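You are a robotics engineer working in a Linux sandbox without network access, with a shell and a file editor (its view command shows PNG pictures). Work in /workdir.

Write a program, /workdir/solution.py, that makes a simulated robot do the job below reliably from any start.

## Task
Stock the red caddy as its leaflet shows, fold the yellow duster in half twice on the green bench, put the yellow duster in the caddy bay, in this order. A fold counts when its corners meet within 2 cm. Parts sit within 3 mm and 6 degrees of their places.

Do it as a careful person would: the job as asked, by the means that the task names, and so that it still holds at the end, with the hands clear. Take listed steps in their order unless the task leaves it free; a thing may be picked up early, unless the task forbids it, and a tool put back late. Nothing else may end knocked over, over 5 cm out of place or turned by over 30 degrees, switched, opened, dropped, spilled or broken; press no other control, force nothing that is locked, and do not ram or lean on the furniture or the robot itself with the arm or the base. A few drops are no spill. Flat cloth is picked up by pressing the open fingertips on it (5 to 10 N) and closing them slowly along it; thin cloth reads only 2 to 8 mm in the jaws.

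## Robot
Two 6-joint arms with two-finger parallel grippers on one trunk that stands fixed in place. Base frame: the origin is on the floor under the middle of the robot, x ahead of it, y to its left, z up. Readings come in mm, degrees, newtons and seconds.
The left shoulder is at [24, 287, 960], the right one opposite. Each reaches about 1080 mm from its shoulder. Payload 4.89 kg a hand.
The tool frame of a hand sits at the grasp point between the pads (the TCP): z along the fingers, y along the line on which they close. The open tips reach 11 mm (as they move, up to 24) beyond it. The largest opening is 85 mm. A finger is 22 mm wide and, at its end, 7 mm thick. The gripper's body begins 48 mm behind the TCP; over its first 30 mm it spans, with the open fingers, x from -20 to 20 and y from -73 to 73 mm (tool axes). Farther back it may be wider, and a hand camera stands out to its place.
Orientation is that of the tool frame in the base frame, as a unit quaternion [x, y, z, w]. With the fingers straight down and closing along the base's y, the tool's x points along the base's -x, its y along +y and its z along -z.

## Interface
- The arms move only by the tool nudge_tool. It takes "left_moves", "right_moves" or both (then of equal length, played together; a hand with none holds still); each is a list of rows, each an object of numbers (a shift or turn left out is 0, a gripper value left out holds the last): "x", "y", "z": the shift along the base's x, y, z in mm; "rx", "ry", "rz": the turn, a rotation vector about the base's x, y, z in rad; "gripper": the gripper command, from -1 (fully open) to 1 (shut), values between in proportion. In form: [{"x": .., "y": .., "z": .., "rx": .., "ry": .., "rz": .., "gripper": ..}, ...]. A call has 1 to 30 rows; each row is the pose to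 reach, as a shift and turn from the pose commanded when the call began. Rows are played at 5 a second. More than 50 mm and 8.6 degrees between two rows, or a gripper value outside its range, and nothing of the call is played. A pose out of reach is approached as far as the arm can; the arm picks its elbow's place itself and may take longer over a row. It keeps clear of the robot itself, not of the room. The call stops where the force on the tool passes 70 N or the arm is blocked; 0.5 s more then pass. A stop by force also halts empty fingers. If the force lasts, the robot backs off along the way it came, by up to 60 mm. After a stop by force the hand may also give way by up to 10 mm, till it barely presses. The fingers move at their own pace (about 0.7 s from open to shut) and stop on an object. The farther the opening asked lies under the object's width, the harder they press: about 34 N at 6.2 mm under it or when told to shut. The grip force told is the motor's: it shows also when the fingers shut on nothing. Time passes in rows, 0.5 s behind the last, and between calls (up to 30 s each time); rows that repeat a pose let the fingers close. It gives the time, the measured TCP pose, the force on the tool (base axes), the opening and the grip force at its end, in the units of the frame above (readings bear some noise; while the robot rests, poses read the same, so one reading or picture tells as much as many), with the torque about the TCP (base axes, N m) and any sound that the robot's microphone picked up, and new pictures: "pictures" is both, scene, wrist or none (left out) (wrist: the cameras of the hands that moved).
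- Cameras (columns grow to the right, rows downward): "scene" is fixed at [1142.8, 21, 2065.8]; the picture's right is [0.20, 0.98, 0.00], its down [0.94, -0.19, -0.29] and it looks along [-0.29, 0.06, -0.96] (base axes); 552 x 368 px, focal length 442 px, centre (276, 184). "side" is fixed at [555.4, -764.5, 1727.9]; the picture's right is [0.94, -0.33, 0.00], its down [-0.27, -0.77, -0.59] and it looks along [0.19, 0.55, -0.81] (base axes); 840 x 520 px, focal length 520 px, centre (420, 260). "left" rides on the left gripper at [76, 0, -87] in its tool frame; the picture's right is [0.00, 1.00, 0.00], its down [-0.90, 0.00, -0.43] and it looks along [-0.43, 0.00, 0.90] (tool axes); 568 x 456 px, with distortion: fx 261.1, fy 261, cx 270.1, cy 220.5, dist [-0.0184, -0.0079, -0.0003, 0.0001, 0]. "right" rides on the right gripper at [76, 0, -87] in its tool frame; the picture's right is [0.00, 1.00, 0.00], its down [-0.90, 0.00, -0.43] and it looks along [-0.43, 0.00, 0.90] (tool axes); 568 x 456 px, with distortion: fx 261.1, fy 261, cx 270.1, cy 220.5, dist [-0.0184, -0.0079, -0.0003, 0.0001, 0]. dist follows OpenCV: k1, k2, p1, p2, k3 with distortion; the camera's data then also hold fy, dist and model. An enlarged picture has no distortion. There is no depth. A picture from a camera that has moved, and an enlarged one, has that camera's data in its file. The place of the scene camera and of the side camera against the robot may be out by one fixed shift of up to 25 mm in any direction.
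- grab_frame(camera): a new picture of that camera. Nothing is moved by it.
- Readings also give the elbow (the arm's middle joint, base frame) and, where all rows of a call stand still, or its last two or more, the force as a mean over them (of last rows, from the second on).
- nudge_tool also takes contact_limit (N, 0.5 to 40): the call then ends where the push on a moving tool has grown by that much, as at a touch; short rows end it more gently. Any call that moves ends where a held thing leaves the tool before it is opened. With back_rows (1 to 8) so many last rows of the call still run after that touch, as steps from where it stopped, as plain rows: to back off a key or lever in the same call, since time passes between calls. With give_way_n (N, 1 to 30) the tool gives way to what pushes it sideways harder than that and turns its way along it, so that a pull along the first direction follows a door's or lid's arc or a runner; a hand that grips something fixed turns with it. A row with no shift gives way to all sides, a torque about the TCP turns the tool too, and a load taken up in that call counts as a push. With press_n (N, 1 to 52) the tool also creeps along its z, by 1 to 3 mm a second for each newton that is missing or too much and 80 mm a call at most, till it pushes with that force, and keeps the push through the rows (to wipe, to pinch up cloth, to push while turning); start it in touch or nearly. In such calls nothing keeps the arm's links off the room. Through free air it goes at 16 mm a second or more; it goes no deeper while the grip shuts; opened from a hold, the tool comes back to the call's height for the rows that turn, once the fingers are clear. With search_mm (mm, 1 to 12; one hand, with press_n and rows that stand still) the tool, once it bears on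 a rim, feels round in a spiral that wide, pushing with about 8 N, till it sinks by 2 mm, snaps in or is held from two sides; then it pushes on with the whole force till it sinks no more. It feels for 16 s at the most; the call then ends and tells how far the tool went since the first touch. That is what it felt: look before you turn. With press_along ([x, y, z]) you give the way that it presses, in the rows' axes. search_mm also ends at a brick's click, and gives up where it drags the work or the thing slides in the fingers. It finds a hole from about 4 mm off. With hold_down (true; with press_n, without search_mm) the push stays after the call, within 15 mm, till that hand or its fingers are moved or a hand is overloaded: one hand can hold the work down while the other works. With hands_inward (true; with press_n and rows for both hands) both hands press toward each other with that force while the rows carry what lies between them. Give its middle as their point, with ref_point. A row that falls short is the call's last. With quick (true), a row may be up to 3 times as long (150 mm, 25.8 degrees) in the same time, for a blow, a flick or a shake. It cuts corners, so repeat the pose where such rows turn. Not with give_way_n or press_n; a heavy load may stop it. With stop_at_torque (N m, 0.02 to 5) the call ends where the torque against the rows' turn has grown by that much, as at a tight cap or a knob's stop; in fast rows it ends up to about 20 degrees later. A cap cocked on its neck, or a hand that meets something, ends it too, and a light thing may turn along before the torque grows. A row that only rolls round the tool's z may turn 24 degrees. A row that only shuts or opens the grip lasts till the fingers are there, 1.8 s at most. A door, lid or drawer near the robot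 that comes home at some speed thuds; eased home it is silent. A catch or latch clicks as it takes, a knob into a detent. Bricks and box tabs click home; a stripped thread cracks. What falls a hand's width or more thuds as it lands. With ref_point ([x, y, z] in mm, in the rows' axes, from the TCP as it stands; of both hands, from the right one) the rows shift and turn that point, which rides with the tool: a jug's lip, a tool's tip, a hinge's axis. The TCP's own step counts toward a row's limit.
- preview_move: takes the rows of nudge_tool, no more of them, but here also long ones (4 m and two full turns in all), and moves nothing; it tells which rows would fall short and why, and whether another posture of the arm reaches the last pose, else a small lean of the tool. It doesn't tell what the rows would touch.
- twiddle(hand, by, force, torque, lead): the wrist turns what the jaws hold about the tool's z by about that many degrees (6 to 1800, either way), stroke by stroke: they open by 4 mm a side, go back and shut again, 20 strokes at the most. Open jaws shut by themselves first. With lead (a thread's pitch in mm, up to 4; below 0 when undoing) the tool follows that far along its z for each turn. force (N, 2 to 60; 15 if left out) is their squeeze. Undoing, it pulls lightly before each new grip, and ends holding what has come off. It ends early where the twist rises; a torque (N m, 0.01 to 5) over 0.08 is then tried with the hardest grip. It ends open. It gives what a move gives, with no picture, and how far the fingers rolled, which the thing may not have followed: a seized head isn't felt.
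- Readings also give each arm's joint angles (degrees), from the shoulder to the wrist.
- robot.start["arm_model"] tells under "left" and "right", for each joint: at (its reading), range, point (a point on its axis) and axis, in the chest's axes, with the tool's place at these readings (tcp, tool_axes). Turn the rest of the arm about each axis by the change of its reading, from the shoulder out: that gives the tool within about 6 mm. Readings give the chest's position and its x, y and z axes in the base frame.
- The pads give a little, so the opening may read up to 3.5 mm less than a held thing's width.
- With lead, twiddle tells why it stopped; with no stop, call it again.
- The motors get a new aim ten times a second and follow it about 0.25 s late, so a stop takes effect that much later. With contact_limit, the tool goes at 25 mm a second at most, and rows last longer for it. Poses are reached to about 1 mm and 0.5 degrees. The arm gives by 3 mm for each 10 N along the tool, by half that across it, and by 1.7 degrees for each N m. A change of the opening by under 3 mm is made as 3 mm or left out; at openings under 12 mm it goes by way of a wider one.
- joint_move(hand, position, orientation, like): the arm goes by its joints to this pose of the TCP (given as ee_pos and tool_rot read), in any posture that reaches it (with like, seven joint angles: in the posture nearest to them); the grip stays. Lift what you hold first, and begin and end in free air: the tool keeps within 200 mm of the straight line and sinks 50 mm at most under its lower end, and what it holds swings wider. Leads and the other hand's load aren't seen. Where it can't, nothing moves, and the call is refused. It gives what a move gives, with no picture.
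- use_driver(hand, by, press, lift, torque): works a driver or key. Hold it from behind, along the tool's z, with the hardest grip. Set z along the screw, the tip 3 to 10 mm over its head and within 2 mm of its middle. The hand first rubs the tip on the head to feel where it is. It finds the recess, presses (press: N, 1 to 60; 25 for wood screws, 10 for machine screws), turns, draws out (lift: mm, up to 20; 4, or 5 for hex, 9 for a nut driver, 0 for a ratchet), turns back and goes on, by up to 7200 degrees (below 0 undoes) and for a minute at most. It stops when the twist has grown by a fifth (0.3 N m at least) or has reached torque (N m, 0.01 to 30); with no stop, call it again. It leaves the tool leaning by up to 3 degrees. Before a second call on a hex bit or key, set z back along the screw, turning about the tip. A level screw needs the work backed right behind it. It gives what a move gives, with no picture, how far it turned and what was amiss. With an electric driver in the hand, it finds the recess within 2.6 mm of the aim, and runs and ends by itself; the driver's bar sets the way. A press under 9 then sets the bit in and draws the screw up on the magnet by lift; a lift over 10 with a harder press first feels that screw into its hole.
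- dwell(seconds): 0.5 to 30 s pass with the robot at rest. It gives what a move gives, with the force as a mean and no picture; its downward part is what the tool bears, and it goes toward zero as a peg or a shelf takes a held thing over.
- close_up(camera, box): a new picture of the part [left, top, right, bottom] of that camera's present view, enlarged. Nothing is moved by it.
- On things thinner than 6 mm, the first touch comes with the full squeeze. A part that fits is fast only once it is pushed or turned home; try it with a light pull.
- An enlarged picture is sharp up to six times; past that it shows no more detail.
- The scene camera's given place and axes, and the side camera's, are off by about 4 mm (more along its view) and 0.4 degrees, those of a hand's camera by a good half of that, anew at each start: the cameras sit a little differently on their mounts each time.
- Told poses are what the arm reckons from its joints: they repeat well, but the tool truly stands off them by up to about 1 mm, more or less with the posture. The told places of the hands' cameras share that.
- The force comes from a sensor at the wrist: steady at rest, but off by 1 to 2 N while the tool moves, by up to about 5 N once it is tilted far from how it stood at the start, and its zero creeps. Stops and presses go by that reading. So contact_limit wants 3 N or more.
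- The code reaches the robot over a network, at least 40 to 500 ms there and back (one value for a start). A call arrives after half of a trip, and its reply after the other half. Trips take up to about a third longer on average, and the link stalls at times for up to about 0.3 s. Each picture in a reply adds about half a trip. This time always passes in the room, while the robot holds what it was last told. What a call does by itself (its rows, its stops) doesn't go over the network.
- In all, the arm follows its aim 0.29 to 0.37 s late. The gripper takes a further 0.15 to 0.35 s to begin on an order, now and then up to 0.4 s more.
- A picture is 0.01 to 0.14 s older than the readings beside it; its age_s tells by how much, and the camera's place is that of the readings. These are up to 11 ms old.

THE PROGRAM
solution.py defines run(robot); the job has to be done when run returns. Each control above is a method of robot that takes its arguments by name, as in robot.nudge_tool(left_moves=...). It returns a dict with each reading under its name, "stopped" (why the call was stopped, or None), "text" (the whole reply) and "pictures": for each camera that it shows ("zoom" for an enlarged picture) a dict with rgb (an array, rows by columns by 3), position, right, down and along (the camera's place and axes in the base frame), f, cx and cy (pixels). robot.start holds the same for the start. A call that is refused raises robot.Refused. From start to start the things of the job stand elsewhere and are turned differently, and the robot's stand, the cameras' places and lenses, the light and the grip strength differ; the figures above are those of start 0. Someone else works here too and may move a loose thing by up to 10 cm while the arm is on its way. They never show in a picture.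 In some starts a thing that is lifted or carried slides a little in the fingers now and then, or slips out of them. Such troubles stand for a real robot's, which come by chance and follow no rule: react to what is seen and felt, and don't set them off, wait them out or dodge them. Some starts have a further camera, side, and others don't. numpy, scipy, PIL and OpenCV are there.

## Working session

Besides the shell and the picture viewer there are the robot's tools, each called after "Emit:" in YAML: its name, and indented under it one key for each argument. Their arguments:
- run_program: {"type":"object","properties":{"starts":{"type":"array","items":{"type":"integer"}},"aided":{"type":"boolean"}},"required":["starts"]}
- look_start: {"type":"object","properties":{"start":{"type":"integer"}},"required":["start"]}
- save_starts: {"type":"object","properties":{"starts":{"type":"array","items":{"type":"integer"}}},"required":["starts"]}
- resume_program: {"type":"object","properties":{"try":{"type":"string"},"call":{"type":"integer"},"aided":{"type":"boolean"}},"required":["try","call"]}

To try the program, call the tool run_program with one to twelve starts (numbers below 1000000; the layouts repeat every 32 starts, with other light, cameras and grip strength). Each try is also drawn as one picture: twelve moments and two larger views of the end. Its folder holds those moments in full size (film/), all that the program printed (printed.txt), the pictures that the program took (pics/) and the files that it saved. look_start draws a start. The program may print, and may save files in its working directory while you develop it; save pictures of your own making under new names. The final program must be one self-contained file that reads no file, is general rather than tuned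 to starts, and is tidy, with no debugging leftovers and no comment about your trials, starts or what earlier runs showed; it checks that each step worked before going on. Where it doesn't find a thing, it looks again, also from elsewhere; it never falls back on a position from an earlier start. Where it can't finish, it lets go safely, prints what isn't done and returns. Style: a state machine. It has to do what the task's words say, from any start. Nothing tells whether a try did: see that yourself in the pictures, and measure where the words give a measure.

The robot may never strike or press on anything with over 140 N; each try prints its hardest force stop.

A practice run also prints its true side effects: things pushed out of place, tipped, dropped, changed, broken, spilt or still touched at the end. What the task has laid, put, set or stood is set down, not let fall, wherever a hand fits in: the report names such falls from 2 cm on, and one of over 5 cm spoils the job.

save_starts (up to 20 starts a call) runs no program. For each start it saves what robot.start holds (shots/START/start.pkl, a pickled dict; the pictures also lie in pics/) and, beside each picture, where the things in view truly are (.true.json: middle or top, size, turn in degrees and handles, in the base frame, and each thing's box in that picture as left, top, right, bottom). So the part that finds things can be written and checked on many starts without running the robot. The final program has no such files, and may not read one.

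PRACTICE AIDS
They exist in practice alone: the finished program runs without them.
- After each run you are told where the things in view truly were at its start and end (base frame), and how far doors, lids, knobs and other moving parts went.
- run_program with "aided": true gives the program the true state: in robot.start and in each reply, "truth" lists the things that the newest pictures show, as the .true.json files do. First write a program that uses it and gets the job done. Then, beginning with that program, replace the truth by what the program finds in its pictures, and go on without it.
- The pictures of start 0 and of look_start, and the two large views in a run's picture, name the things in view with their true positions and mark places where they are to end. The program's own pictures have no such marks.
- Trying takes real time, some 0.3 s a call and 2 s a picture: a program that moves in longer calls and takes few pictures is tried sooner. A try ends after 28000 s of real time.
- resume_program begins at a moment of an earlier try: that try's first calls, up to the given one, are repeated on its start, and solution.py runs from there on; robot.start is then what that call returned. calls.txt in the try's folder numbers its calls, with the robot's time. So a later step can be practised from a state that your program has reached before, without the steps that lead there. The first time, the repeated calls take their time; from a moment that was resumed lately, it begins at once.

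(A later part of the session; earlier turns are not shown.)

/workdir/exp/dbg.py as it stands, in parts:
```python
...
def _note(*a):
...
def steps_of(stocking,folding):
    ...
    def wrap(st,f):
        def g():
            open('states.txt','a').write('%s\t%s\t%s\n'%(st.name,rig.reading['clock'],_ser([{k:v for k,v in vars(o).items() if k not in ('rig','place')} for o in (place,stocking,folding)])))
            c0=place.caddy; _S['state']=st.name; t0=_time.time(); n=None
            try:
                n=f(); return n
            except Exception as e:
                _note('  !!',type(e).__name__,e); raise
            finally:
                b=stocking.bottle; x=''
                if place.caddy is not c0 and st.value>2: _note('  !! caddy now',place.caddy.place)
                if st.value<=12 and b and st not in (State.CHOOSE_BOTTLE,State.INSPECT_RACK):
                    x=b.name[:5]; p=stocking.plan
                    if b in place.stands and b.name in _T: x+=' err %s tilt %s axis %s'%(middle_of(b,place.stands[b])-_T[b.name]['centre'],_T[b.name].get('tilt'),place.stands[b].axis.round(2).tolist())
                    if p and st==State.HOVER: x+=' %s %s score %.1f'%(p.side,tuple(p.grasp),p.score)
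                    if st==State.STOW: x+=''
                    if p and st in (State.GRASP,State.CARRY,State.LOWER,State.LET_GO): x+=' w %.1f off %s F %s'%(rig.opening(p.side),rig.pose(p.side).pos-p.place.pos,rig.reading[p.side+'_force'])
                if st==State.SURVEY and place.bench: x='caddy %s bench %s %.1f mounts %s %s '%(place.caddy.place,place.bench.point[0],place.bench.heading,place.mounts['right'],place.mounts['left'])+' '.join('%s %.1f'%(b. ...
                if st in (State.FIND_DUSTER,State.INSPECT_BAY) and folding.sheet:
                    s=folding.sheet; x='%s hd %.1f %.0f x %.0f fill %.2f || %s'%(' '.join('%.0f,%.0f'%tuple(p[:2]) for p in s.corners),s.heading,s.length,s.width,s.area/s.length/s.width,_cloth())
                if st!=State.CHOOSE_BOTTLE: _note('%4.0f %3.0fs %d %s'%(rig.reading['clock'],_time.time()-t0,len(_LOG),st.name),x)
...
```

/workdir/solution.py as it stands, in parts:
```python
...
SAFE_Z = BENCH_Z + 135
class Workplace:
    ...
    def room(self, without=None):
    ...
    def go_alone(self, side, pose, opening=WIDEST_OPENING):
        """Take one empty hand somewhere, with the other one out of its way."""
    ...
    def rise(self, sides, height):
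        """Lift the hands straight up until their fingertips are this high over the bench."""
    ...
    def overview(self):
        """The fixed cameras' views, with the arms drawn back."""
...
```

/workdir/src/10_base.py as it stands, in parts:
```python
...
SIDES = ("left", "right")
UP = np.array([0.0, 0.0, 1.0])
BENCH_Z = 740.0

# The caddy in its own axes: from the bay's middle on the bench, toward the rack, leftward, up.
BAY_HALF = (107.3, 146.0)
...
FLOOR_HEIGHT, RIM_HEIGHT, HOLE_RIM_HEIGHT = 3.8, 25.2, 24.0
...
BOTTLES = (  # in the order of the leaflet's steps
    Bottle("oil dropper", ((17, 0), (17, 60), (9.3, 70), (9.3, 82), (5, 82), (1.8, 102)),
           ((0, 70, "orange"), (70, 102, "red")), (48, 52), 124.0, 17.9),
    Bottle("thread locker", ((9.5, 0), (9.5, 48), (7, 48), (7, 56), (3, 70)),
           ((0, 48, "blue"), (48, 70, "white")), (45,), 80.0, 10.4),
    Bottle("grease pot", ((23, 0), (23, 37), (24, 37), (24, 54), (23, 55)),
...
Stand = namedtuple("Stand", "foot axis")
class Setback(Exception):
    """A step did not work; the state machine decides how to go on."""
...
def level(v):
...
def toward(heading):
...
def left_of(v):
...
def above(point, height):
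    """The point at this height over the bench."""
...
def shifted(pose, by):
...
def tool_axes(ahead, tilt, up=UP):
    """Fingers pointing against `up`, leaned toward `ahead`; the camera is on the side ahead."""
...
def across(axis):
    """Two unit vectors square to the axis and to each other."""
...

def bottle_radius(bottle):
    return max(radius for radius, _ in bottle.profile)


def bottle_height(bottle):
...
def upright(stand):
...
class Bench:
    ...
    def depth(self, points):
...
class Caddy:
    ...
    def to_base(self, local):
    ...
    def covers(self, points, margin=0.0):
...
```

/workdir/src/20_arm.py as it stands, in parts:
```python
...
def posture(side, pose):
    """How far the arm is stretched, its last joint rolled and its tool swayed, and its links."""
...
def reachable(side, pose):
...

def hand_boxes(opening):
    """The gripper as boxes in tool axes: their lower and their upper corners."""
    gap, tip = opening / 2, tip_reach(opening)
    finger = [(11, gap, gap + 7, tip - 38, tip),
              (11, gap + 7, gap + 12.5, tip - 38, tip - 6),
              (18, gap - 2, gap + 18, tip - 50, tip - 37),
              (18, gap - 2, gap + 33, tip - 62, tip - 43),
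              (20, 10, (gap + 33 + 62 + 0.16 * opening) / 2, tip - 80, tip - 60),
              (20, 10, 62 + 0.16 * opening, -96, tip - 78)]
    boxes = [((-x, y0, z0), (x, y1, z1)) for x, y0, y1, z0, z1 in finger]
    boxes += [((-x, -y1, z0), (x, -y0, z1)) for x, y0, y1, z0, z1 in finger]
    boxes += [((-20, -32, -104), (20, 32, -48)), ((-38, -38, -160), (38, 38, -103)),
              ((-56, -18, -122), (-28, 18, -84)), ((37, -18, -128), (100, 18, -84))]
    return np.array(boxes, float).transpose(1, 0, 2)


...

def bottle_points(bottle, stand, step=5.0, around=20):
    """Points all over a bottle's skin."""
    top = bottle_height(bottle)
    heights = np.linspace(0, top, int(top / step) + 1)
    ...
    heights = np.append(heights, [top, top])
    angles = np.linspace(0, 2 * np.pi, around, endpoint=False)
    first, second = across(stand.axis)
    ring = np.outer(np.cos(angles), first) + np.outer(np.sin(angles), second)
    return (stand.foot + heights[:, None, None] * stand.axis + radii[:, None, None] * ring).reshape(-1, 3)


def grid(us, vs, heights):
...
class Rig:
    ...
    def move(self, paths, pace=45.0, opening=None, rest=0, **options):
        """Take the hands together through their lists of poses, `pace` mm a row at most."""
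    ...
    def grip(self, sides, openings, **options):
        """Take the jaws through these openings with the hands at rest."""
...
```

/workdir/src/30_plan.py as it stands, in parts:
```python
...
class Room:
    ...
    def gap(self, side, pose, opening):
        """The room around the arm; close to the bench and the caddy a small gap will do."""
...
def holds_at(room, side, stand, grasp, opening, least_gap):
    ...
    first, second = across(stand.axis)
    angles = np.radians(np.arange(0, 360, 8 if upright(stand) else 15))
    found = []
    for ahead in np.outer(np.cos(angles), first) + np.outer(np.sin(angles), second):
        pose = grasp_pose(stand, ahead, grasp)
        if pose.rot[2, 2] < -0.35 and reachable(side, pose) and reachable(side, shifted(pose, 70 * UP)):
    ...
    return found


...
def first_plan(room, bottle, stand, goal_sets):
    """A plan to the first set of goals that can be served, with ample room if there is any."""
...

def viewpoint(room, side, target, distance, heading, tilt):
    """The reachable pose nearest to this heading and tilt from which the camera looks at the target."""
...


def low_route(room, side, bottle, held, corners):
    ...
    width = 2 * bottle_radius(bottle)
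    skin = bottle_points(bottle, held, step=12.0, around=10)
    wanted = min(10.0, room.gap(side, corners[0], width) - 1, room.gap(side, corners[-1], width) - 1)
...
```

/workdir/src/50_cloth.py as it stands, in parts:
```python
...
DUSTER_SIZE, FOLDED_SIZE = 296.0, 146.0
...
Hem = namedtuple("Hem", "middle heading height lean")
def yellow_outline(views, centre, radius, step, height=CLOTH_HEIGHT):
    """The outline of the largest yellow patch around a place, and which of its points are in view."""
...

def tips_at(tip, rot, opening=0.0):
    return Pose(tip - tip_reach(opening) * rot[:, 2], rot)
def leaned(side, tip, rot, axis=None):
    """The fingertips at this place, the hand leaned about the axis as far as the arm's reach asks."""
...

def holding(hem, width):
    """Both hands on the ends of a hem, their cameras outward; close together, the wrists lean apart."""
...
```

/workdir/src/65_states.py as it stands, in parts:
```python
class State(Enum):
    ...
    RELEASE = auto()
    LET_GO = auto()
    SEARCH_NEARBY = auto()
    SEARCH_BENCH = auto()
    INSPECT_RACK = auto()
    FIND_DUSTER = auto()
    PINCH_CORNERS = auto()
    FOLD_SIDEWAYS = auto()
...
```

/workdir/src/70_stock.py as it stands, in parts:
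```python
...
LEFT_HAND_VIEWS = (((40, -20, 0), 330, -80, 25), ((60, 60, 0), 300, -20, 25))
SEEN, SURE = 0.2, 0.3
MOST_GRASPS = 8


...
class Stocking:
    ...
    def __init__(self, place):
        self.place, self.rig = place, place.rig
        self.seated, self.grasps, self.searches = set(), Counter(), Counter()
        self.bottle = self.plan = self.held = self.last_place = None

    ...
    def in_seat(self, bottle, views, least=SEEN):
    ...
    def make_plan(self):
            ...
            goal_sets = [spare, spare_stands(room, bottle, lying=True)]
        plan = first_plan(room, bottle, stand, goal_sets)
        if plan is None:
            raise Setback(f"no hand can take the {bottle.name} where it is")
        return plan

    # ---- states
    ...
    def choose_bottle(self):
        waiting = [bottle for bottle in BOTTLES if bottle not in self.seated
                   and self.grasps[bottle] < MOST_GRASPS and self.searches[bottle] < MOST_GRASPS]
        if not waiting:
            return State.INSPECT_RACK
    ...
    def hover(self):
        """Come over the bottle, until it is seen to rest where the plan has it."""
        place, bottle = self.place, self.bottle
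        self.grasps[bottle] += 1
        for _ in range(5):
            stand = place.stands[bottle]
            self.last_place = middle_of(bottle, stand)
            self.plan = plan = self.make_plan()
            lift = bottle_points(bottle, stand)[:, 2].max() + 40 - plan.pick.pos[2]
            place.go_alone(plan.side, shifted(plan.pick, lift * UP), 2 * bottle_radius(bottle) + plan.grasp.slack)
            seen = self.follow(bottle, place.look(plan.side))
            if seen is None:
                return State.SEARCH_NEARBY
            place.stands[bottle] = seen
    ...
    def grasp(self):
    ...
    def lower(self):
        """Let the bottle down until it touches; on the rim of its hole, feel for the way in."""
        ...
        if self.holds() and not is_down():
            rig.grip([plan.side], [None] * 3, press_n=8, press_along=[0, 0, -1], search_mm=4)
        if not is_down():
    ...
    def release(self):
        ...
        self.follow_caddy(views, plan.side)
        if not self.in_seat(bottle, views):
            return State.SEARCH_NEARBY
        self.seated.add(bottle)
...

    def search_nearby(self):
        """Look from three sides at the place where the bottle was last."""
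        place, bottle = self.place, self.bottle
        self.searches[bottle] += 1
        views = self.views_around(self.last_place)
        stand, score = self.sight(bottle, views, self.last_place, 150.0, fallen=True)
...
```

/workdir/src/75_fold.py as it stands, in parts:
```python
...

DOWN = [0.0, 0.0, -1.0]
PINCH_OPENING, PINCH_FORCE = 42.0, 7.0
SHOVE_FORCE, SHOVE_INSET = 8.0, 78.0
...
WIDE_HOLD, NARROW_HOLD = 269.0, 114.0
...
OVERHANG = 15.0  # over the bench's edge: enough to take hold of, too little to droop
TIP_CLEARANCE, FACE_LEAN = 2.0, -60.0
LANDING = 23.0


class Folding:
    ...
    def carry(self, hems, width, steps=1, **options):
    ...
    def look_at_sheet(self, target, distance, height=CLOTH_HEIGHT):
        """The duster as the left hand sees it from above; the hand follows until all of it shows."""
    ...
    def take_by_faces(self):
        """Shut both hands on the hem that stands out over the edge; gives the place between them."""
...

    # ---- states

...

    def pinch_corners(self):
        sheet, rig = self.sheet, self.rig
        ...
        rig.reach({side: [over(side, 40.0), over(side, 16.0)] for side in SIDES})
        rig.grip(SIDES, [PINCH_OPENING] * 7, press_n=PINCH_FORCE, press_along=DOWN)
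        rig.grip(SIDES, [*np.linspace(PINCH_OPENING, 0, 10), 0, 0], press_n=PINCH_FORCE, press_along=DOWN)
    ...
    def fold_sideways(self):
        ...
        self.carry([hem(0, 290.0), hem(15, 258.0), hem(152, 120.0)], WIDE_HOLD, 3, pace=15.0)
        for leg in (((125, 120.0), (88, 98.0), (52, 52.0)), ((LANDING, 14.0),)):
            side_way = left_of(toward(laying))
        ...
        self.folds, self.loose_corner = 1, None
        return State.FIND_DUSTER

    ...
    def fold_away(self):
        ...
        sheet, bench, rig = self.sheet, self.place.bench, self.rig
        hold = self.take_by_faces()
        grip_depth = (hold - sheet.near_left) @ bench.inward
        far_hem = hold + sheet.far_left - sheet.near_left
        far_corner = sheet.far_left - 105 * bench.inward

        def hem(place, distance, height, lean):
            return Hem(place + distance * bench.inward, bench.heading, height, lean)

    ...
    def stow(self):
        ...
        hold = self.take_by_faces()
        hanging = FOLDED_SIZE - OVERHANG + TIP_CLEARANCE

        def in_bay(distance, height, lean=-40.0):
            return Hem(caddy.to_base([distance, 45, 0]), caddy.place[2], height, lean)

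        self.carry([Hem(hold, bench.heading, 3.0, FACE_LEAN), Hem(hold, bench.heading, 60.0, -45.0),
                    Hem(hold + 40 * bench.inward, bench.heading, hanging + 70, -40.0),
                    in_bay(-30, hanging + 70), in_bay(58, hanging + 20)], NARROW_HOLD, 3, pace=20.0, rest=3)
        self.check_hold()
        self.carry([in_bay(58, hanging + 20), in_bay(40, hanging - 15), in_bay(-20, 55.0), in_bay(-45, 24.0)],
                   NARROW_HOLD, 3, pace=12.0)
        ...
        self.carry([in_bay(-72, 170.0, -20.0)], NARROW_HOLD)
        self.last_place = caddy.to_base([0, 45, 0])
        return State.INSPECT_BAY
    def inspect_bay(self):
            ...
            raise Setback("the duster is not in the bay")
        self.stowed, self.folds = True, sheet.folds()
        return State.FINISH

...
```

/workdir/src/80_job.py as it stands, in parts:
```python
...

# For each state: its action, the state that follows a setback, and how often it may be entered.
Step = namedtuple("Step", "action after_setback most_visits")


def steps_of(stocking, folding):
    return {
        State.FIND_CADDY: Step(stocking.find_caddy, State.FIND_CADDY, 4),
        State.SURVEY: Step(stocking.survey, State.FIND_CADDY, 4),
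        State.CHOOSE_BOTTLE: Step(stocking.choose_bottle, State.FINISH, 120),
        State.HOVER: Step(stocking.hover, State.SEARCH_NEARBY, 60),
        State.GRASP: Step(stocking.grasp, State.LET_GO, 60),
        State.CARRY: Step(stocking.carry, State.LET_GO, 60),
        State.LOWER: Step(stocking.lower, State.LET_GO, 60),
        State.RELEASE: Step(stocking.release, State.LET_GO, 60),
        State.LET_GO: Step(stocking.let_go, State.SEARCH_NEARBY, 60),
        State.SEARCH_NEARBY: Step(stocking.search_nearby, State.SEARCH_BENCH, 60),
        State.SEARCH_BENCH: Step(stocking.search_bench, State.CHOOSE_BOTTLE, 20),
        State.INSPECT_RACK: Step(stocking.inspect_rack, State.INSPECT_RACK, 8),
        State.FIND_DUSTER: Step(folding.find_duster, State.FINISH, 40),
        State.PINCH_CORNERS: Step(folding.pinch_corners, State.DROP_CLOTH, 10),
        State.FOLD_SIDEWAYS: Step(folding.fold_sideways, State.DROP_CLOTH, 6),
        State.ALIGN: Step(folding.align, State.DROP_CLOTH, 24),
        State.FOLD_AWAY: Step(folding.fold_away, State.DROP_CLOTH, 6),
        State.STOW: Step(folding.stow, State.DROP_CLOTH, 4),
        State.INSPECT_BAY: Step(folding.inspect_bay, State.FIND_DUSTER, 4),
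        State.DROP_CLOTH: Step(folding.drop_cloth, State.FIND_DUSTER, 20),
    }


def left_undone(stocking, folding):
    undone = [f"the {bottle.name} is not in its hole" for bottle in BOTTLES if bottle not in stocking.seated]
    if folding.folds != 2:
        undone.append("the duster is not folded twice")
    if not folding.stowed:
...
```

```bash
cd /workdir && cp -r src src_040 && cat tools/tw.py tools/S.py tools/cl.py tools/sum.py tools/res.py tools/last.sh tools/n.sh; ls; ls runs 2>/dev/null | tail -5
```

```text
import sys; sys.path.insert(0,'/workdir/tools')
from S import *
from multiprocessing import Pool
import time
cad=Caddy(823,-190,0); bench=Bench((597,0),0)
def job(a):
    bi,wall,gap,sense=a; b=BOTTLES[bi]; r=bottle_radius(b); h=bottle_height(b)/2
    c,ax={'near':([-BAY_HALF[0]+r+gap,-20,FLOOR_HEIGHT+r],90),'rack':([BAY_HALF[0]-r-gap,-20,FLOOR_HEIGHT+r],90),'right':([0,-BAY_HALF[1]+r+gap,FLOOR_HEIGHT+r],0),'out':([CADDY_NEAR-r-gap,-20,r],90)}[wall]
    axis=toward(ax+180*sense); st=Stand(cad.to_base(c)-h*axis,axis)
    room=Room(cad,bench,{o:Stand(cad.seat(o),UP) for o in BOTTLES[:bi]})
    p=first_plan(room,b,st,[spare_stands(room,b),spare_stands(room,b,True)])
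    return '-' if p is None else p.side[0]+('' if upright(p.goal) else '~')
with Pool(2) as p:
  for bi in range(6):
    o=[]
    for wall in ('near','rack','right','out'):
        R=p.map(job,[(bi,wall,gap,s) for gap in (0,5,10,15) for s in (0,1)]); o.append(wall+' '+' '.join(a+b for a,b in zip(R[::2],R[1::2])))
    print(BOTTLES[bi].name[:6],' | '.join(o),flush=True)
import glob
exec(''.join(open(f).read() for f in sorted(glob.glob('/workdir/src/[1-8]*.py'))))
"""cl.py run : corner offsets relative to c3 at each stage"""
import sys,glob,re
import numpy as np
for d in sorted(glob.glob('/workdir/runs/%s*'%sys.argv[1]),key=lambda d:int(d.split('start')[-1])):
    try: L=open(d+'/notes.txt').read().split('\n')
    except: continue
    o=[]; prev=''; pre=None
    for l in L:
        m=re.match(r' *(\d+) +\d+s \d+ (\w+) ?(.*)',l)
        if not m:
            if '!!' in l: o.append('!!'+l.strip()[10:50])
            continue
        st,x=m.group(2),m.group(3)
        if st in('FIND_DUSTER','INSPECT_BAY') and '||' in x and 'top' in x:
            c=np.array([[int(v) for v in p.split(',')] for p in x.split('||')[1].split('top')[0].split()])
            f=lambda v:'%d,%d'%tuple(v[:2])
            mx=round(max(np.linalg.norm(a-b) for a in c for b in c))
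            if prev=='FOLD_SIDEWAYS': o.append('F1 %s %s'%(f(c[0]-c[3]),f(c[1]-c[2])))
            elif prev=='FOLD_AWAY': o.append('| F2 %s %s %s <%d>'%(f(c[0]-c[3]),f(c[1]-c[3]),f(c[2]-c[3]),mx))
            elif st=='INSPECT_BAY': o.append('| c3 %s | END %s %s %s <%d>'%(last,f(c[0]-c[3]),f(c[1]-c[3]),f(c[2]-c[3]),mx))
            last='%d'%((c[3][0]-597+25)%50-25)
        elif st=='ALIGN': o.append('a')
        prev=st
    print('%3s'%d.split('start')[-1],' '.join(o))
"""sum.py run : one compact block for each start"""
import sys,glob,re
for d in sorted(glob.glob('/workdir/runs/%s*'%sys.argv[1]),key=lambda d:int(d.split('start')[-1])):
    try: L=open(d+'/notes.txt').read().split('\n')
    except: continue
    o=[]; prev=''
    for l in L:
        m=re.match(r' *(\d+) +\d+s \d+ (\w+) ?(.*)',l)
        if not m:
            if '!!' in l: o.append('!!'+l.strip()[10:70].replace('stopped in row','r').replace('; the commanded',''))
            elif 'search_mm' in l: o.append('search['+l.split('): ')[-1][:22]+']')
            continue
        st,x=m.group(2),m.group(3)
        if st in('FIND_DUSTER','INSPECT_BAY') and '||' in x:
            g=x.split('top')[-1].split('|')
            if prev=='FOLD_SIDEWAYS': o.append('F1<%s>'%g[1].strip())
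            elif prev=='FOLD_AWAY': o.append('F2<%s>'%max(map(int,(g[1]+g[2]).split())))
            elif st=='INSPECT_BAY': o.append('END<%s>'%max(map(int,(g[1]+g[2]).split())))
        elif st=='ALIGN': o.append('a')
        elif st in('SEARCH_NEARBY','SEARCH_BENCH'): o.append('%s(%s)'%(st[7:11],re.sub(r'\s+',' ',x)[:48]))
        elif st=='HOVER' and 'left' in x: o.append('LEFT '+x[:5])
        prev=st
    print(d.split('/')[-1],' '.join(o))
"""res.py run_start:STATE[:n] ... -> writes exp/resume.py, prints the calls to resume at"""
import sys
out='\nRESUME={\n'
for a in sys.argv[1:]:
    run,name,*n=a.split(':'); d='/workdir/runs/'+run
    rows=[l.rstrip('\n').split('\t') for l in open(d+'/states.txt')]; r=[r for r in rows if r[0]==name][int(n[0]) if n else 0]
    calls=[l.split() for l in open(d+'/calls.txt')]; c=min(calls,key=lambda c:abs(float(c[1])-float(r[1])))
    print(run,'call',c[0],c[1],r[1]); out+='(%s,%r):(%r,%s),\n'%(r[1],run,name,r[2])
open('/workdir/exp/resume.py','w').write(out+'}\n')
#!/bin/bash
# last.sh cols scale pattern : the last picture matching pattern of each start of the newest run number
rm -f /tmp/a.png; cd /workdir; n=$(ls runs | tail -1 | cut -c1-3); f=""
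for d in runs/${n}_*; do for p in "${@:3}"; do f="$f $(ls $d/pics/*$p.png | tail -1)"; done; done
python3 tools/mont.py /tmp/a.png $1 $2 $f; echo $f
#!/bin/bash
# n.sh run pattern [width]
cd /workdir; for d in $(ls -d runs/$1* | sort -V); do echo "== $d"; grep -E "$2" $d/notes.txt | cut -c1-${3:-220}; done
exp
mk
pics
runs
shots
solution.py
src
src_040
start0
tools
038_start50
038_start52
038_start53
039_start48
040_start48
```

```bash
cd /workdir && python3 - <<'EOF'
import re
def sub(f,a,b,n=1):
    p='src/'+f; s=open(p).read(); assert s.count(a)>=1,(f,a); 
    if n==1: assert s.count(a)==1,(f,a,s.count(a))
    open(p,'w').write(s.replace(a,b))

# ---- shared ring helper
sub('10_base.py','''def bottle_radius(bottle):''','''def ring_around(axis, count):
    """Evenly spread unit vectors square to the axis."""
    first, second = across(axis)
    angles = np.linspace(0, 2 * np.pi, count, endpoint=False)
    return np.outer(np.cos(angles), first) + np.outer(np.sin(angles), second)


def bottle_radius(bottle):''')
sub('10_base.py','''UP = np.array([0.0, 0.0, 1.0])
''','''UP = np.array([0.0, 0.0, 1.0])
DOWN = [0.0, 0.0, -1.0]
''')
sub('75_fold.py','DOWN = [0.0, 0.0, -1.0]\n','')
sub('20_arm.py','''    angles = np.linspace(0, 2 * np.pi, around, endpoint=False)
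    first, second = across(stand.axis)
    ring = np.outer(np.cos(angles), first) + np.outer(np.sin(angles), second)
''','''    ring = ring_around(stand.axis, count)
''')
sub('20_arm.py','step=5.0, around=20','step=5.0, count=20')
sub('30_plan.py','step=12.0, around=10','step=12.0, count=10')
sub('30_plan.py','''    first, second = across(stand.axis)
    angles = np.radians(np.arange(0, 360, 8 if upright(stand) else 15))
    found = []
    for ahead in np.outer(np.cos(angles), first) + np.outer(np.sin(angles), second):
''','''    found = []
    for ahead in ring_around(stand.axis, 45 if upright(stand) else 24):
''')
sub('45_bottles.py','''    first, second = across(stand.axis)
    angles = np.radians(np.arange(0.0, 360.0, 10.0))
    ring = np.outer(np.cos(angles), first) + np.outer(np.sin(angles), second)
''','''    ring = ring_around(stand.axis, 36)
''')
# ---- move tips_at / leaned to the arm's section
s=open('src/50_cloth.py').read()
a=s.index('def tips_at'); b=s.index('def holding')
block=s[a:b]; open('src/50_cloth.py','w').write(s[:a]+s[b:])
sub('20_arm.py','def hand_boxes(opening):',block+'def hand_boxes(opening):')

# ---- roll plan
sub('30_plan.py','def viewpoint(room','''def plan_roll(room, bottle, stand):
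    """A hand, its pose with the shut fingertips on a lying bottle, and a stroke that rolls it clear."""
    body = stand.foot + bottle.bands[0][1] / 2 * stand.axis
    way = max((sign * left_of(level(stand.axis)) for sign in (1, -1)),
              key=lambda way: room.things.query(body + 30 * way)[0])
    for behind in (7.0, 2.0, -3.0):
        for side in ("right", "left"):
            for camera_side in (way, -way):
                pose = leaned(side, body + bottle.profile[0][0] * UP - behind * way, tool_axes(camera_side, 0))
                if reachable(side, pose) and room.gap(side, pose, 0.0) > 3:
                    return side, pose, 2 * (behind + 10) * way
    raise Setback(f"no hand can roll the {bottle.name} clear")


def viewpoint(room''')

# ---- states
sub('65_states.py','''    LET_GO = auto()
''','''    LET_GO = auto()
    ROLL_CLEAR = auto()
''')
sub('65_states.py','''    FIND_DUSTER = auto()
''','''    SEARCH_DUSTER = auto()
    MEASURE_DUSTER = auto()
''')
sub('70_stock.py','MOST_GRASPS = 8\n','')
sub('70_stock.py','SEEN, SURE = 0.2, 0.3','SEEN, SURE = 0.2, 0.33  # least matches of a bottle with its pictures')
sub('70_stock.py','''        self.seated, self.grasps, self.searches = set(), Counter(), Counter()
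''','''        self.seated = set()
''')
sub('70_stock.py','''        plan = first_plan(room, bottle, stand, goal_sets)
        if plan is None:
            raise Setback(f"no hand can take the {bottle.name} where it is")
        return plan
''','''        return first_plan(room, bottle, stand, goal_sets)
''')
sub('70_stock.py','''        waiting = [bottle for bottle in BOTTLES if bottle not in self.seated
                   and self.grasps[bottle] < MOST_GRASPS and self.searches[bottle] < MOST_GRASPS]
''','''        waiting = [bottle for bottle in BOTTLES if bottle not in self.seated]
''')
sub('70_stock.py','''        self.grasps[bottle] += 1
''','')
sub('70_stock.py','''        self.searches[bottle] += 1
''','',2)
sub('70_stock.py','''            self.plan = plan = self.make_plan()
''','''            self.plan = plan = self.make_plan()
            if plan is None and abs(stand.axis[2]) < 0.3:
                return State.ROLL_CLEAR
            if plan is None:
                raise Setback(f"no hand can take the {bottle.name} where it is")
''')
sub('70_stock.py','press_along=[0, 0, -1]','press_along=DOWN')
sub('70_stock.py','''        if not self.in_seat(bottle, views):
            return State.SEARCH_NEARBY''','''        if not self.in_seat(bottle, views, SURE):
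            return State.SEARCH_NEARBY''')
sub('70_stock.py','''    def search_nearby(self):''','''    def roll_clear(self):
        """Roll a lying bottle away from what keeps the fingers from its sides."""
        place, bottle, rig = self.place, self.bottle, self.rig
        side, pose, stroke = plan_roll(place.room(without=bottle), bottle, place.stands[bottle])
        place.go_alone(side, shifted(pose, 40 * UP), 0.0)
        rig.move({side: [shifted(pose, 10 * UP)]}, pace=10.0, contact_limit=5)
        rig.grip([side], [None] * 6, press_n=ROLL_FORCE, press_along=DOWN)
        rig.move({side: [shifted(rig.pose(side), stroke)]}, pace=2.0, rest=1, press_n=ROLL_FORCE, press_along=DOWN)
        place.rise([side], SAFE_Z - BENCH_Z)
        return State.SEARCH_NEARBY

    def search_nearby(self):''')
sub('70_stock.py','''SEEN, SURE =''','''ROLL_FORCE = 4.0
SEEN, SURE =''')
sub('70_stock.py','return State.FIND_DUSTER','return State.SEARCH_DUSTER')

s=open('src/75_fold.py').read()
a=s.index('    # ---- states'); b=s.index('    def pinch_corners')
s=s[:a]+'''    def go_on_from(self, sheet):
        """The next state, by where the duster lies and how often it looks folded."""
        self.sheet, self.last_place = sheet, sheet.middle
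        if self.place.caddy.covers(sheet.middle):
            return State.INSPECT_BAY
        folds = sheet.folds()
        partly_over_edge = self.folds > 0 and self.place.bench.depth(sheet.corners).min() < 5
        if partly_over_edge and (folds is None or folds > self.folds):
            folds = self.folds
        if folds is None:
            raise Setback("the duster does not lie flat and square")
        self.folds = folds
        return State.PINCH_CORNERS if folds == 0 else State.ALIGN

    # ---- states

    def search_duster(self):
        caddy = self.place.caddy
        points, _ = yellow_outline(self.place.overview(), caddy.to_base([0, 300, 0]), 600.0, 4.0)
        targets = [points.mean(axis=0)] if len(points) > 60 else []
        for target in targets + list(caddy.to_base([[0, 400, 0], [0, 650, 0], [0, 150, 0]])):
            sheet = self.look_at_sheet(target, 420.0)
            if sheet:
                return self.go_on_from(sheet)
        raise Setback("the duster is not to be seen")

    def measure_duster(self):
        sheet = self.look_at_sheet(self.last_place, 420.0 - 50 * self.folds)
        if not sheet:
            raise Setback("the duster is not where it was left")
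        return self.go_on_from(sheet)

'''+s[b:]
s=s.replace('State.FIND_DUSTER','State.MEASURE_DUSTER')
s=s.replace('LANDING = 23.0\n','').replace('((LANDING, 14.0),)','((23, 14.0),)')
open('src/75_fold.py','w').write(s)
sub('75_fold.py','''        hold = self.take_by_faces()
        hanging = FOLDED_SIZE - OVERHANG + TIP_CLEARANCE

        def in_bay(distance, height, lean=-40.0):
            return Hem(caddy.to_base([distance, 45, 0]), caddy.place[2], height, lean)

''','''        hanging = FOLDED_SIZE - OVERHANG + TIP_CLEARANCE

        def in_bay(distance, height, lean=-40.0):
            return Hem(caddy.to_base([distance, leftward, 0]), caddy.place[2], height, lean)

        for leftward in (0, 15, 30, 45):  # as near to the bay's middle as the left arm reaches
            if posture("left", holding(in_bay(58, hanging + 20), NARROW_HOLD)["left"]).stretch < 785:
                break
        hold = self.take_by_faces()
''')
sub('75_fold.py','self.last_place = caddy.to_base([0, 45, 0])','self.last_place = in_bay(0, 0).middle')
sub('75_fold.py','''        self.stowed, self.folds = True, sheet.folds()
''','''        self.stowed, self.folds = True, sheet.folds() or 0
''')

s=open('src/80_job.py').read()
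a=s.index('# For each state'); b=s.index('def left_undone')
s=s[:a]+'''# For each state: its action, the state that follows a setback, and how often it may be entered.
# Only states that begin with empty hands have a limit, so the run never ends with a thing held.
Step = namedtuple("Step", "action after_setback most_visits", defaults=[np.inf])


def steps_of(stocking, folding):
    return {
        State.FIND_CADDY: Step(stocking.find_caddy, State.FIND_CADDY, 4),
        State.SURVEY: Step(stocking.survey, State.FIND_CADDY),
        State.CHOOSE_BOTTLE: Step(stocking.choose_bottle, State.FINISH),
        State.HOVER: Step(stocking.hover, State.SEARCH_NEARBY, 36),
        State.GRASP: Step(stocking.grasp, State.LET_GO),
        State.CARRY: Step(stocking.carry, State.LET_GO),
        State.LOWER: Step(stocking.lower, State.LET_GO),
        State.RELEASE: Step(stocking.release, State.LET_GO),
        State.LET_GO: Step(stocking.let_go, State.SEARCH_NEARBY),
        State.ROLL_CLEAR: Step(stocking.roll_clear, State.SEARCH_NEARBY, 12),
        State.SEARCH_NEARBY: Step(stocking.search_nearby, State.SEARCH_BENCH),
        State.SEARCH_BENCH: Step(stocking.search_bench, State.SEARCH_BENCH, 8),
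        State.INSPECT_RACK: Step(stocking.inspect_rack, State.INSPECT_RACK, 8),
        State.SEARCH_DUSTER: Step(folding.search_duster, State.SEARCH_DUSTER, 5),
        State.MEASURE_DUSTER: Step(folding.measure_duster, State.SEARCH_DUSTER),
        State.PINCH_CORNERS: Step(folding.pinch_corners, State.DROP_CLOTH, 10),
        State.FOLD_SIDEWAYS: Step(folding.fold_sideways, State.DROP_CLOTH),
        State.ALIGN: Step(folding.align, State.DROP_CLOTH, 24),
        State.FOLD_AWAY: Step(folding.fold_away, State.DROP_CLOTH, 6),
        State.STOW: Step(folding.stow, State.DROP_CLOTH, 4),
        State.INSPECT_BAY: Step(folding.inspect_bay, State.SEARCH_DUSTER, 3),
        State.DROP_CLOTH: Step(folding.drop_cloth, State.MEASURE_DUSTER),
    }


'''+s[b:]
open('src/80_job.py','w').write(s)

# debug tools
for f in ('exp/dbg.py','tools/cl.py','tools/sum.py'):
    s=open(f).read()
    s=s.replace("State.FIND_DUSTER,","State.SEARCH_DUSTER,State.MEASURE_DUSTER,").replace("st.value<=12","st.value<=13").replace("('FIND_DUSTER',","('FIND_DUSTER','SEARCH_DUSTER','MEASURE_DUSTER',")
    if 'sum' in f: s=s.replace("        elif st=='ALIGN'","        elif st=='ROLL_CLEAR': o.append('ROLL')\n        elif st=='ALIGN'")
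    open(f,'w').write(s)
EOF
grep -n "SURE" src/*.py; ./mk; python3 -c "import solution"; awk 'length>120{print FILENAME": "FNR": "length}' src/*.py; python3 -m pyflakes solution.py 2>&1 | head
```

```text
src/65_states.py:18:    MEASURE_DUSTER = auto()
src/70_stock.py:10:SEEN, SURE = 0.2, 0.33  # least matches of a bottle with its pictures
src/70_stock.py:74:        if score > SURE or not upright(last):
src/70_stock.py:218:        if not self.in_seat(bottle, views, SURE):
src/75_fold.py:174:        return State.MEASURE_DUSTER
src/75_fold.py:202:        return State.MEASURE_DUSTER
src/75_fold.py:227:        return State.MEASURE_DUSTER
src/75_fold.py:271:        return State.MEASURE_DUSTER
src/80_job.py:26:        State.MEASURE_DUSTER: Step(folding.measure_duster, State.SEARCH_DUSTER),
src/80_job.py:33:        State.DROP_CLOTH: Step(folding.drop_cloth, State.MEASURE_DUSTER),
src/40_view.py: 130: 124
python3.13: No module named pyflakes
```

```bash
cd /workdir && cat > exp/wall.py <<'EOF'

def hook(S,stocking,folding,place):
    rig=place.rig; done=set(); choose=S[State.CHOOSE_BOTTLE].action
    WHICH=globals().get('WHICH',(1,3,5))
    def sabotage():
        n=choose(); b=stocking.bottle
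        if n is State.INSPECT_RACK: return State.FINISH
        if n is not State.HOVER or b in done or BOTTLES.index(b) not in WHICH: return n
        done.add(b); rng=np.random.default_rng(int(abs(place.caddy.place[1])*1000)+BOTTLES.index(b)); r=bottle_radius(b); cad=place.caddy
        for _ in range(8):
            wall=rng.choice(['near','rack','rack','right','left']); gap=rng.uniform(2,6); s=rng.choice([-1,1]); t=rng.uniform(-60,60)
            c,hd={'near':([-BAY_HALF[0]+r+gap,t-40*s],90*s),'rack':([BAY_HALF[0]-r-gap,t-40*s],90*s),'right':([t/3-45*s,-BAY_HALF[1]+r+gap],90-90*s),'left':([t/3-45*s,BAY_HALF[1]-r-gap],90-90*s)}[wall]
            goal=Stand(cad.to_base([*c,FLOOR_HEIGHT]),UP); way=toward(cad.place[2]+hd)
            stocking.make_plan=lambda: first_plan(place.room(without=b),b,place.stands[b],[[goal]])
            if stocking.make_plan(): break
        _note('  !! ###### sabotage',b.name[:5],wall,hd)
        try:
            if stocking.hover() is not State.GRASP: return State.SEARCH_NEARBY
            stocking.grasp(); stocking.carry(); stocking.lower(); stocking.release()
        except Setback as e:
            _note('  !! ###### failed',e); return State.LET_GO
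        finally: del stocking.make_plan
        side=stocking.plan.side; h=goal.foot[2]-BENCH_Z+bottle_height(b)-8
        P=lambda d,z: leaned(side,above(goal.foot+d*way,z),tool_axes(toward(90),0))
        place.go_alone(side,P(-42,h+30),0.0); rig.move({side:[P(-42,h)]}); rig.move({side:[P(22,h)]},pace=12.0); place.rise([side],135)
        stocking.last_place=goal.foot+30*way
        return State.SEARCH_NEARBY
    S[State.CHOOSE_BOTTLE]=S[State.CHOOSE_BOTTLE]._replace(action=sabotage)
EOF
./mk exp/wall.py exp/dbg.py
```

```text
(no output)
```

Emit:
run_program:
  starts: [0,1,2,4]
  aided: true

```text
start 0: the program ran to its end; ended at 622 s after 253 calls; force stops 0; side effects: none; picture: runs/041_start0/film.png
truly, at the start (base frame, mm): oil dropper middle [701.0, -442.0, 791.0], turned 124.0 degrees; thread locker middle [804.0, -11.0, 775.0], turned -23.0 degrees; grease pot middle [663.0, -286.0, 767.0], turned -109.0 degrees; sealant stick middle [640.0, -454.0, 777.0], turned 31.0 degrees; leak tester middle [668.0, -77.0, 787.0], turned -7.0 degrees; graphite puffer middle [641.0, -187.0, 778.0], turned 154.0 degrees; yellow duster middle [830.0, 210.0, 742.0], its own corners [[649.0, 293.0, 741.0], [727.0, 46.0, 741.0], [1013.0, 112.0, 741.0], [927.0, 395.0, 741.0]], 94% lying open; green bench top [946.0, 60.0, 740.0], turned -90.0 degrees; caddy bay top [824.0, -240.0, 744.0], turned -90.0 degrees
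truly, at the end (base frame, mm): oil dropper middle [965.0, -117.0, 795.0], turned -12.0 degrees; thread locker middle [965.0, -161.0, 779.0], turned -108.0 degrees; grease pot middle [965.0, -211.0, 771.0], turned 124.0 degrees; sealant stick middle [965.0, -262.0, 781.0], turned -1.0 degrees; leak tester middle [964.0, -312.0, 791.0], turned -143.0 degrees; graphite puffer middle [965.0, -365.0, 782.0], turned 162.0 degrees; yellow duster middle [830.0, 210.0, 742.0], its own corners [[649.0, 293.0, 741.0], [727.0, 46.0, 741.0], [1013.0, 112.0, 741.0], [927.0, 395.0, 741.0]], 94% lying open; green bench top [946.0, 60.0, 740.0], turned -90.0 degrees; caddy bay top [824.0, -240.0, 744.0], turned -90.0 degrees
GRASP: the sealant stick is not between the fingers
Not done: the duster is not folded twice; the duster is not in the bay.

start 1: the program ran to its end; ended at 759 s after 316 calls; force stops 0; side effects: none; picture: runs/041_start1/film.png
truly, at the start (base frame, mm): oil dropper middle [651.0, -362.0, 791.0], turned 179.0 degrees; thread locker middle [700.0, -503.0, 775.0], turned -95.0 degrees; grease pot middle [637.0, -296.0, 767.0], turned 36.0 degrees; sealant stick middle [646.0, -193.0, 777.0], turned -109.0 degrees; leak tester middle [667.0, -126.0, 787.0], turned -121.0 degrees; graphite puffer middle [781.0, -60.0, 778.0], turned 75.0 degrees; yellow duster middle [806.0, 171.0, 742.0], its own corners [[628.0, 260.0, 741.0], [697.0, 11.0, 741.0], [986.0, 66.0, 741.0], [909.0, 352.0, 741.0]], 94% lying open; green bench top [946.0, 10.0, 740.0], turned -90.0 degrees; caddy bay top [824.0, -290.0, 744.0], turned -90.0 degrees; red caddy middle [856.0, -290.0, 753.0], turned -90.0 degrees
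truly, at the end (base frame, mm): oil dropper middle [906.0, -428.0, 795.0], turned 19.0 degrees; thread locker middle [873.0, -458.0, 779.0], turned -89.0 degrees; grease pot middle [836.0, -491.0, 771.0], turned -141.0 degrees; sealant stick middle [798.0, -526.0, 781.0], turned 122.0 degrees; leak tester middle [760.0, -559.0, 791.0], turned 63.0 degrees; graphite puffer middle [721.0, -594.0, 782.0], turned -45.0 degrees; yellow duster middle [806.0, 171.0, 742.0], its own corners [[628.0, 260.0, 741.0], [697.0, 11.0, 741.0], [986.0, 66.0, 741.0], [909.0, 352.0, 741.0]], 94% lying open; green bench top [946.0, 10.0, 740.0], turned -90.0 degrees; caddy bay top [719.0, -405.0, 744.0], turned -138.0 degrees
GRASP: the sealant stick is not between the fingers
Not done: the duster is not folded twice; the duster is not in the bay.

start 2: the program ran to its end; ended at 746 s after 308 calls; force stops 0; side effects: none; picture: runs/041_start2/film.png
truly, at the start (base frame, mm): oil dropper middle [720.0, -308.0, 791.0], turned -61.0 degrees; thread locker middle [712.0, -116.0, 775.0], turned -91.0 degrees; grease pot middle [701.0, -195.0, 767.0], turned 133.0 degrees; sealant stick middle [733.0, -504.0, 777.0], turned 154.0 degrees; leak tester middle [870.0, -1.0, 787.0], turned -119.0 degrees; graphite puffer middle [718.0, -50.0, 778.0], turned 112.0 degrees; yellow duster middle [850.0, 214.0, 742.0], its own corners [[687.0, 328.0, 741.0], [719.0, 71.0, 741.0], [1013.0, 85.0, 741.0], [978.0, 378.0, 741.0]], 94% lying open; green bench top [996.0, 60.0, 740.0], turned -90.0 degrees; caddy bay top [874.0, -240.0, 744.0], turned -90.0 degrees
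truly, at the end (base frame, mm): oil dropper middle [1043.0, -308.0, 795.0], turned 112.0 degrees; thread locker middle [1019.0, -344.0, 779.0], turned 45.0 degrees; grease pot middle [991.0, -386.0, 771.0], turned -39.0 degrees; sealant stick middle [1048.0, -265.0, 777.0], turned -42.0 degrees; leak tester middle [934.0, -469.0, 791.0], turned -88.0 degrees; graphite puffer middle [903.0, -513.0, 782.0], turned -111.0 degrees; yellow duster middle [850.0, 214.0, 742.0], its own corners [[687.0, 328.0, 741.0], [719.0, 71.0, 741.0], [1013.0, 85.0, 741.0], [978.0, 378.0, 741.0]], 94% lying open; green bench top [996.0, 60.0, 740.0], turned -90.0 degrees; caddy bay top [857.0, -331.0, 744.0], turned -124.0 degrees
LOWER: the leak tester did not go down to its place
Not done: the duster is not folded twice; the duster is not in the bay.

start 4: the program ran to its end; ended at 851 s after 355 calls; force stops 0; side effects: none; picture: runs/041_start4/film.png
truly, at the start (base frame, mm): oil dropper middle [673.0, -289.0, 791.0], turned 71.0 degrees; thread locker middle [796.0, -369.0, 775.0], turned -170.0 degrees; grease pot middle [704.0, -138.0, 767.0], turned -17.0 degrees; sealant stick middle [854.0, 1.0, 777.0], turned 85.0 degrees; leak tester middle [703.0, 3.0, 787.0], turned -143.0 degrees; graphite puffer middle [726.0, -65.0, 778.0], turned 83.0 degrees; yellow duster middle [851.0, 280.0, 742.0], its own corners [[742.0, 446.0, 741.0], [676.0, 196.0, 741.0], [954.0, 99.0, 741.0], [1031.0, 384.0, 741.0]], 94% lying open; green bench top [996.0, 110.0, 740.0], turned -90.0 degrees; caddy bay top [874.0, -190.0, 744.0], turned -90.0 degrees
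truly, at the end (base frame, mm): oil dropper middle [1016.0, -66.0, 795.0], turned -73.0 degrees; thread locker middle [1016.0, -110.0, 779.0], turned -21.0 degrees; grease pot middle [1015.0, -161.0, 771.0], turned 20.0 degrees; sealant stick middle [1015.0, -212.0, 781.0], turned -149.0 degrees; leak tester middle [1015.0, -263.0, 791.0], turned 138.0 degrees; graphite puffer middle [1015.0, -315.0, 782.0], turned -145.0 degrees; yellow duster middle [851.0, 280.0, 742.0], its own corners [[742.0, 446.0, 741.0], [676.0, 196.0, 741.0], [954.0, 99.0, 741.0], [1031.0, 384.0, 741.0]], 94% lying open; green bench top [996.0, 110.0, 740.0], turned -90.0 degrees; caddy bay top [874.0, -190.0, 744.0], turned -90.0 degrees
CARRY: stopped in row 6 (right hand): the held thing left the tool; the commanded pose is now the measured one
LOWER: the grease pot did not go down to its place
Not done: the duster is not folded twice; the duster is not in the bay.
```

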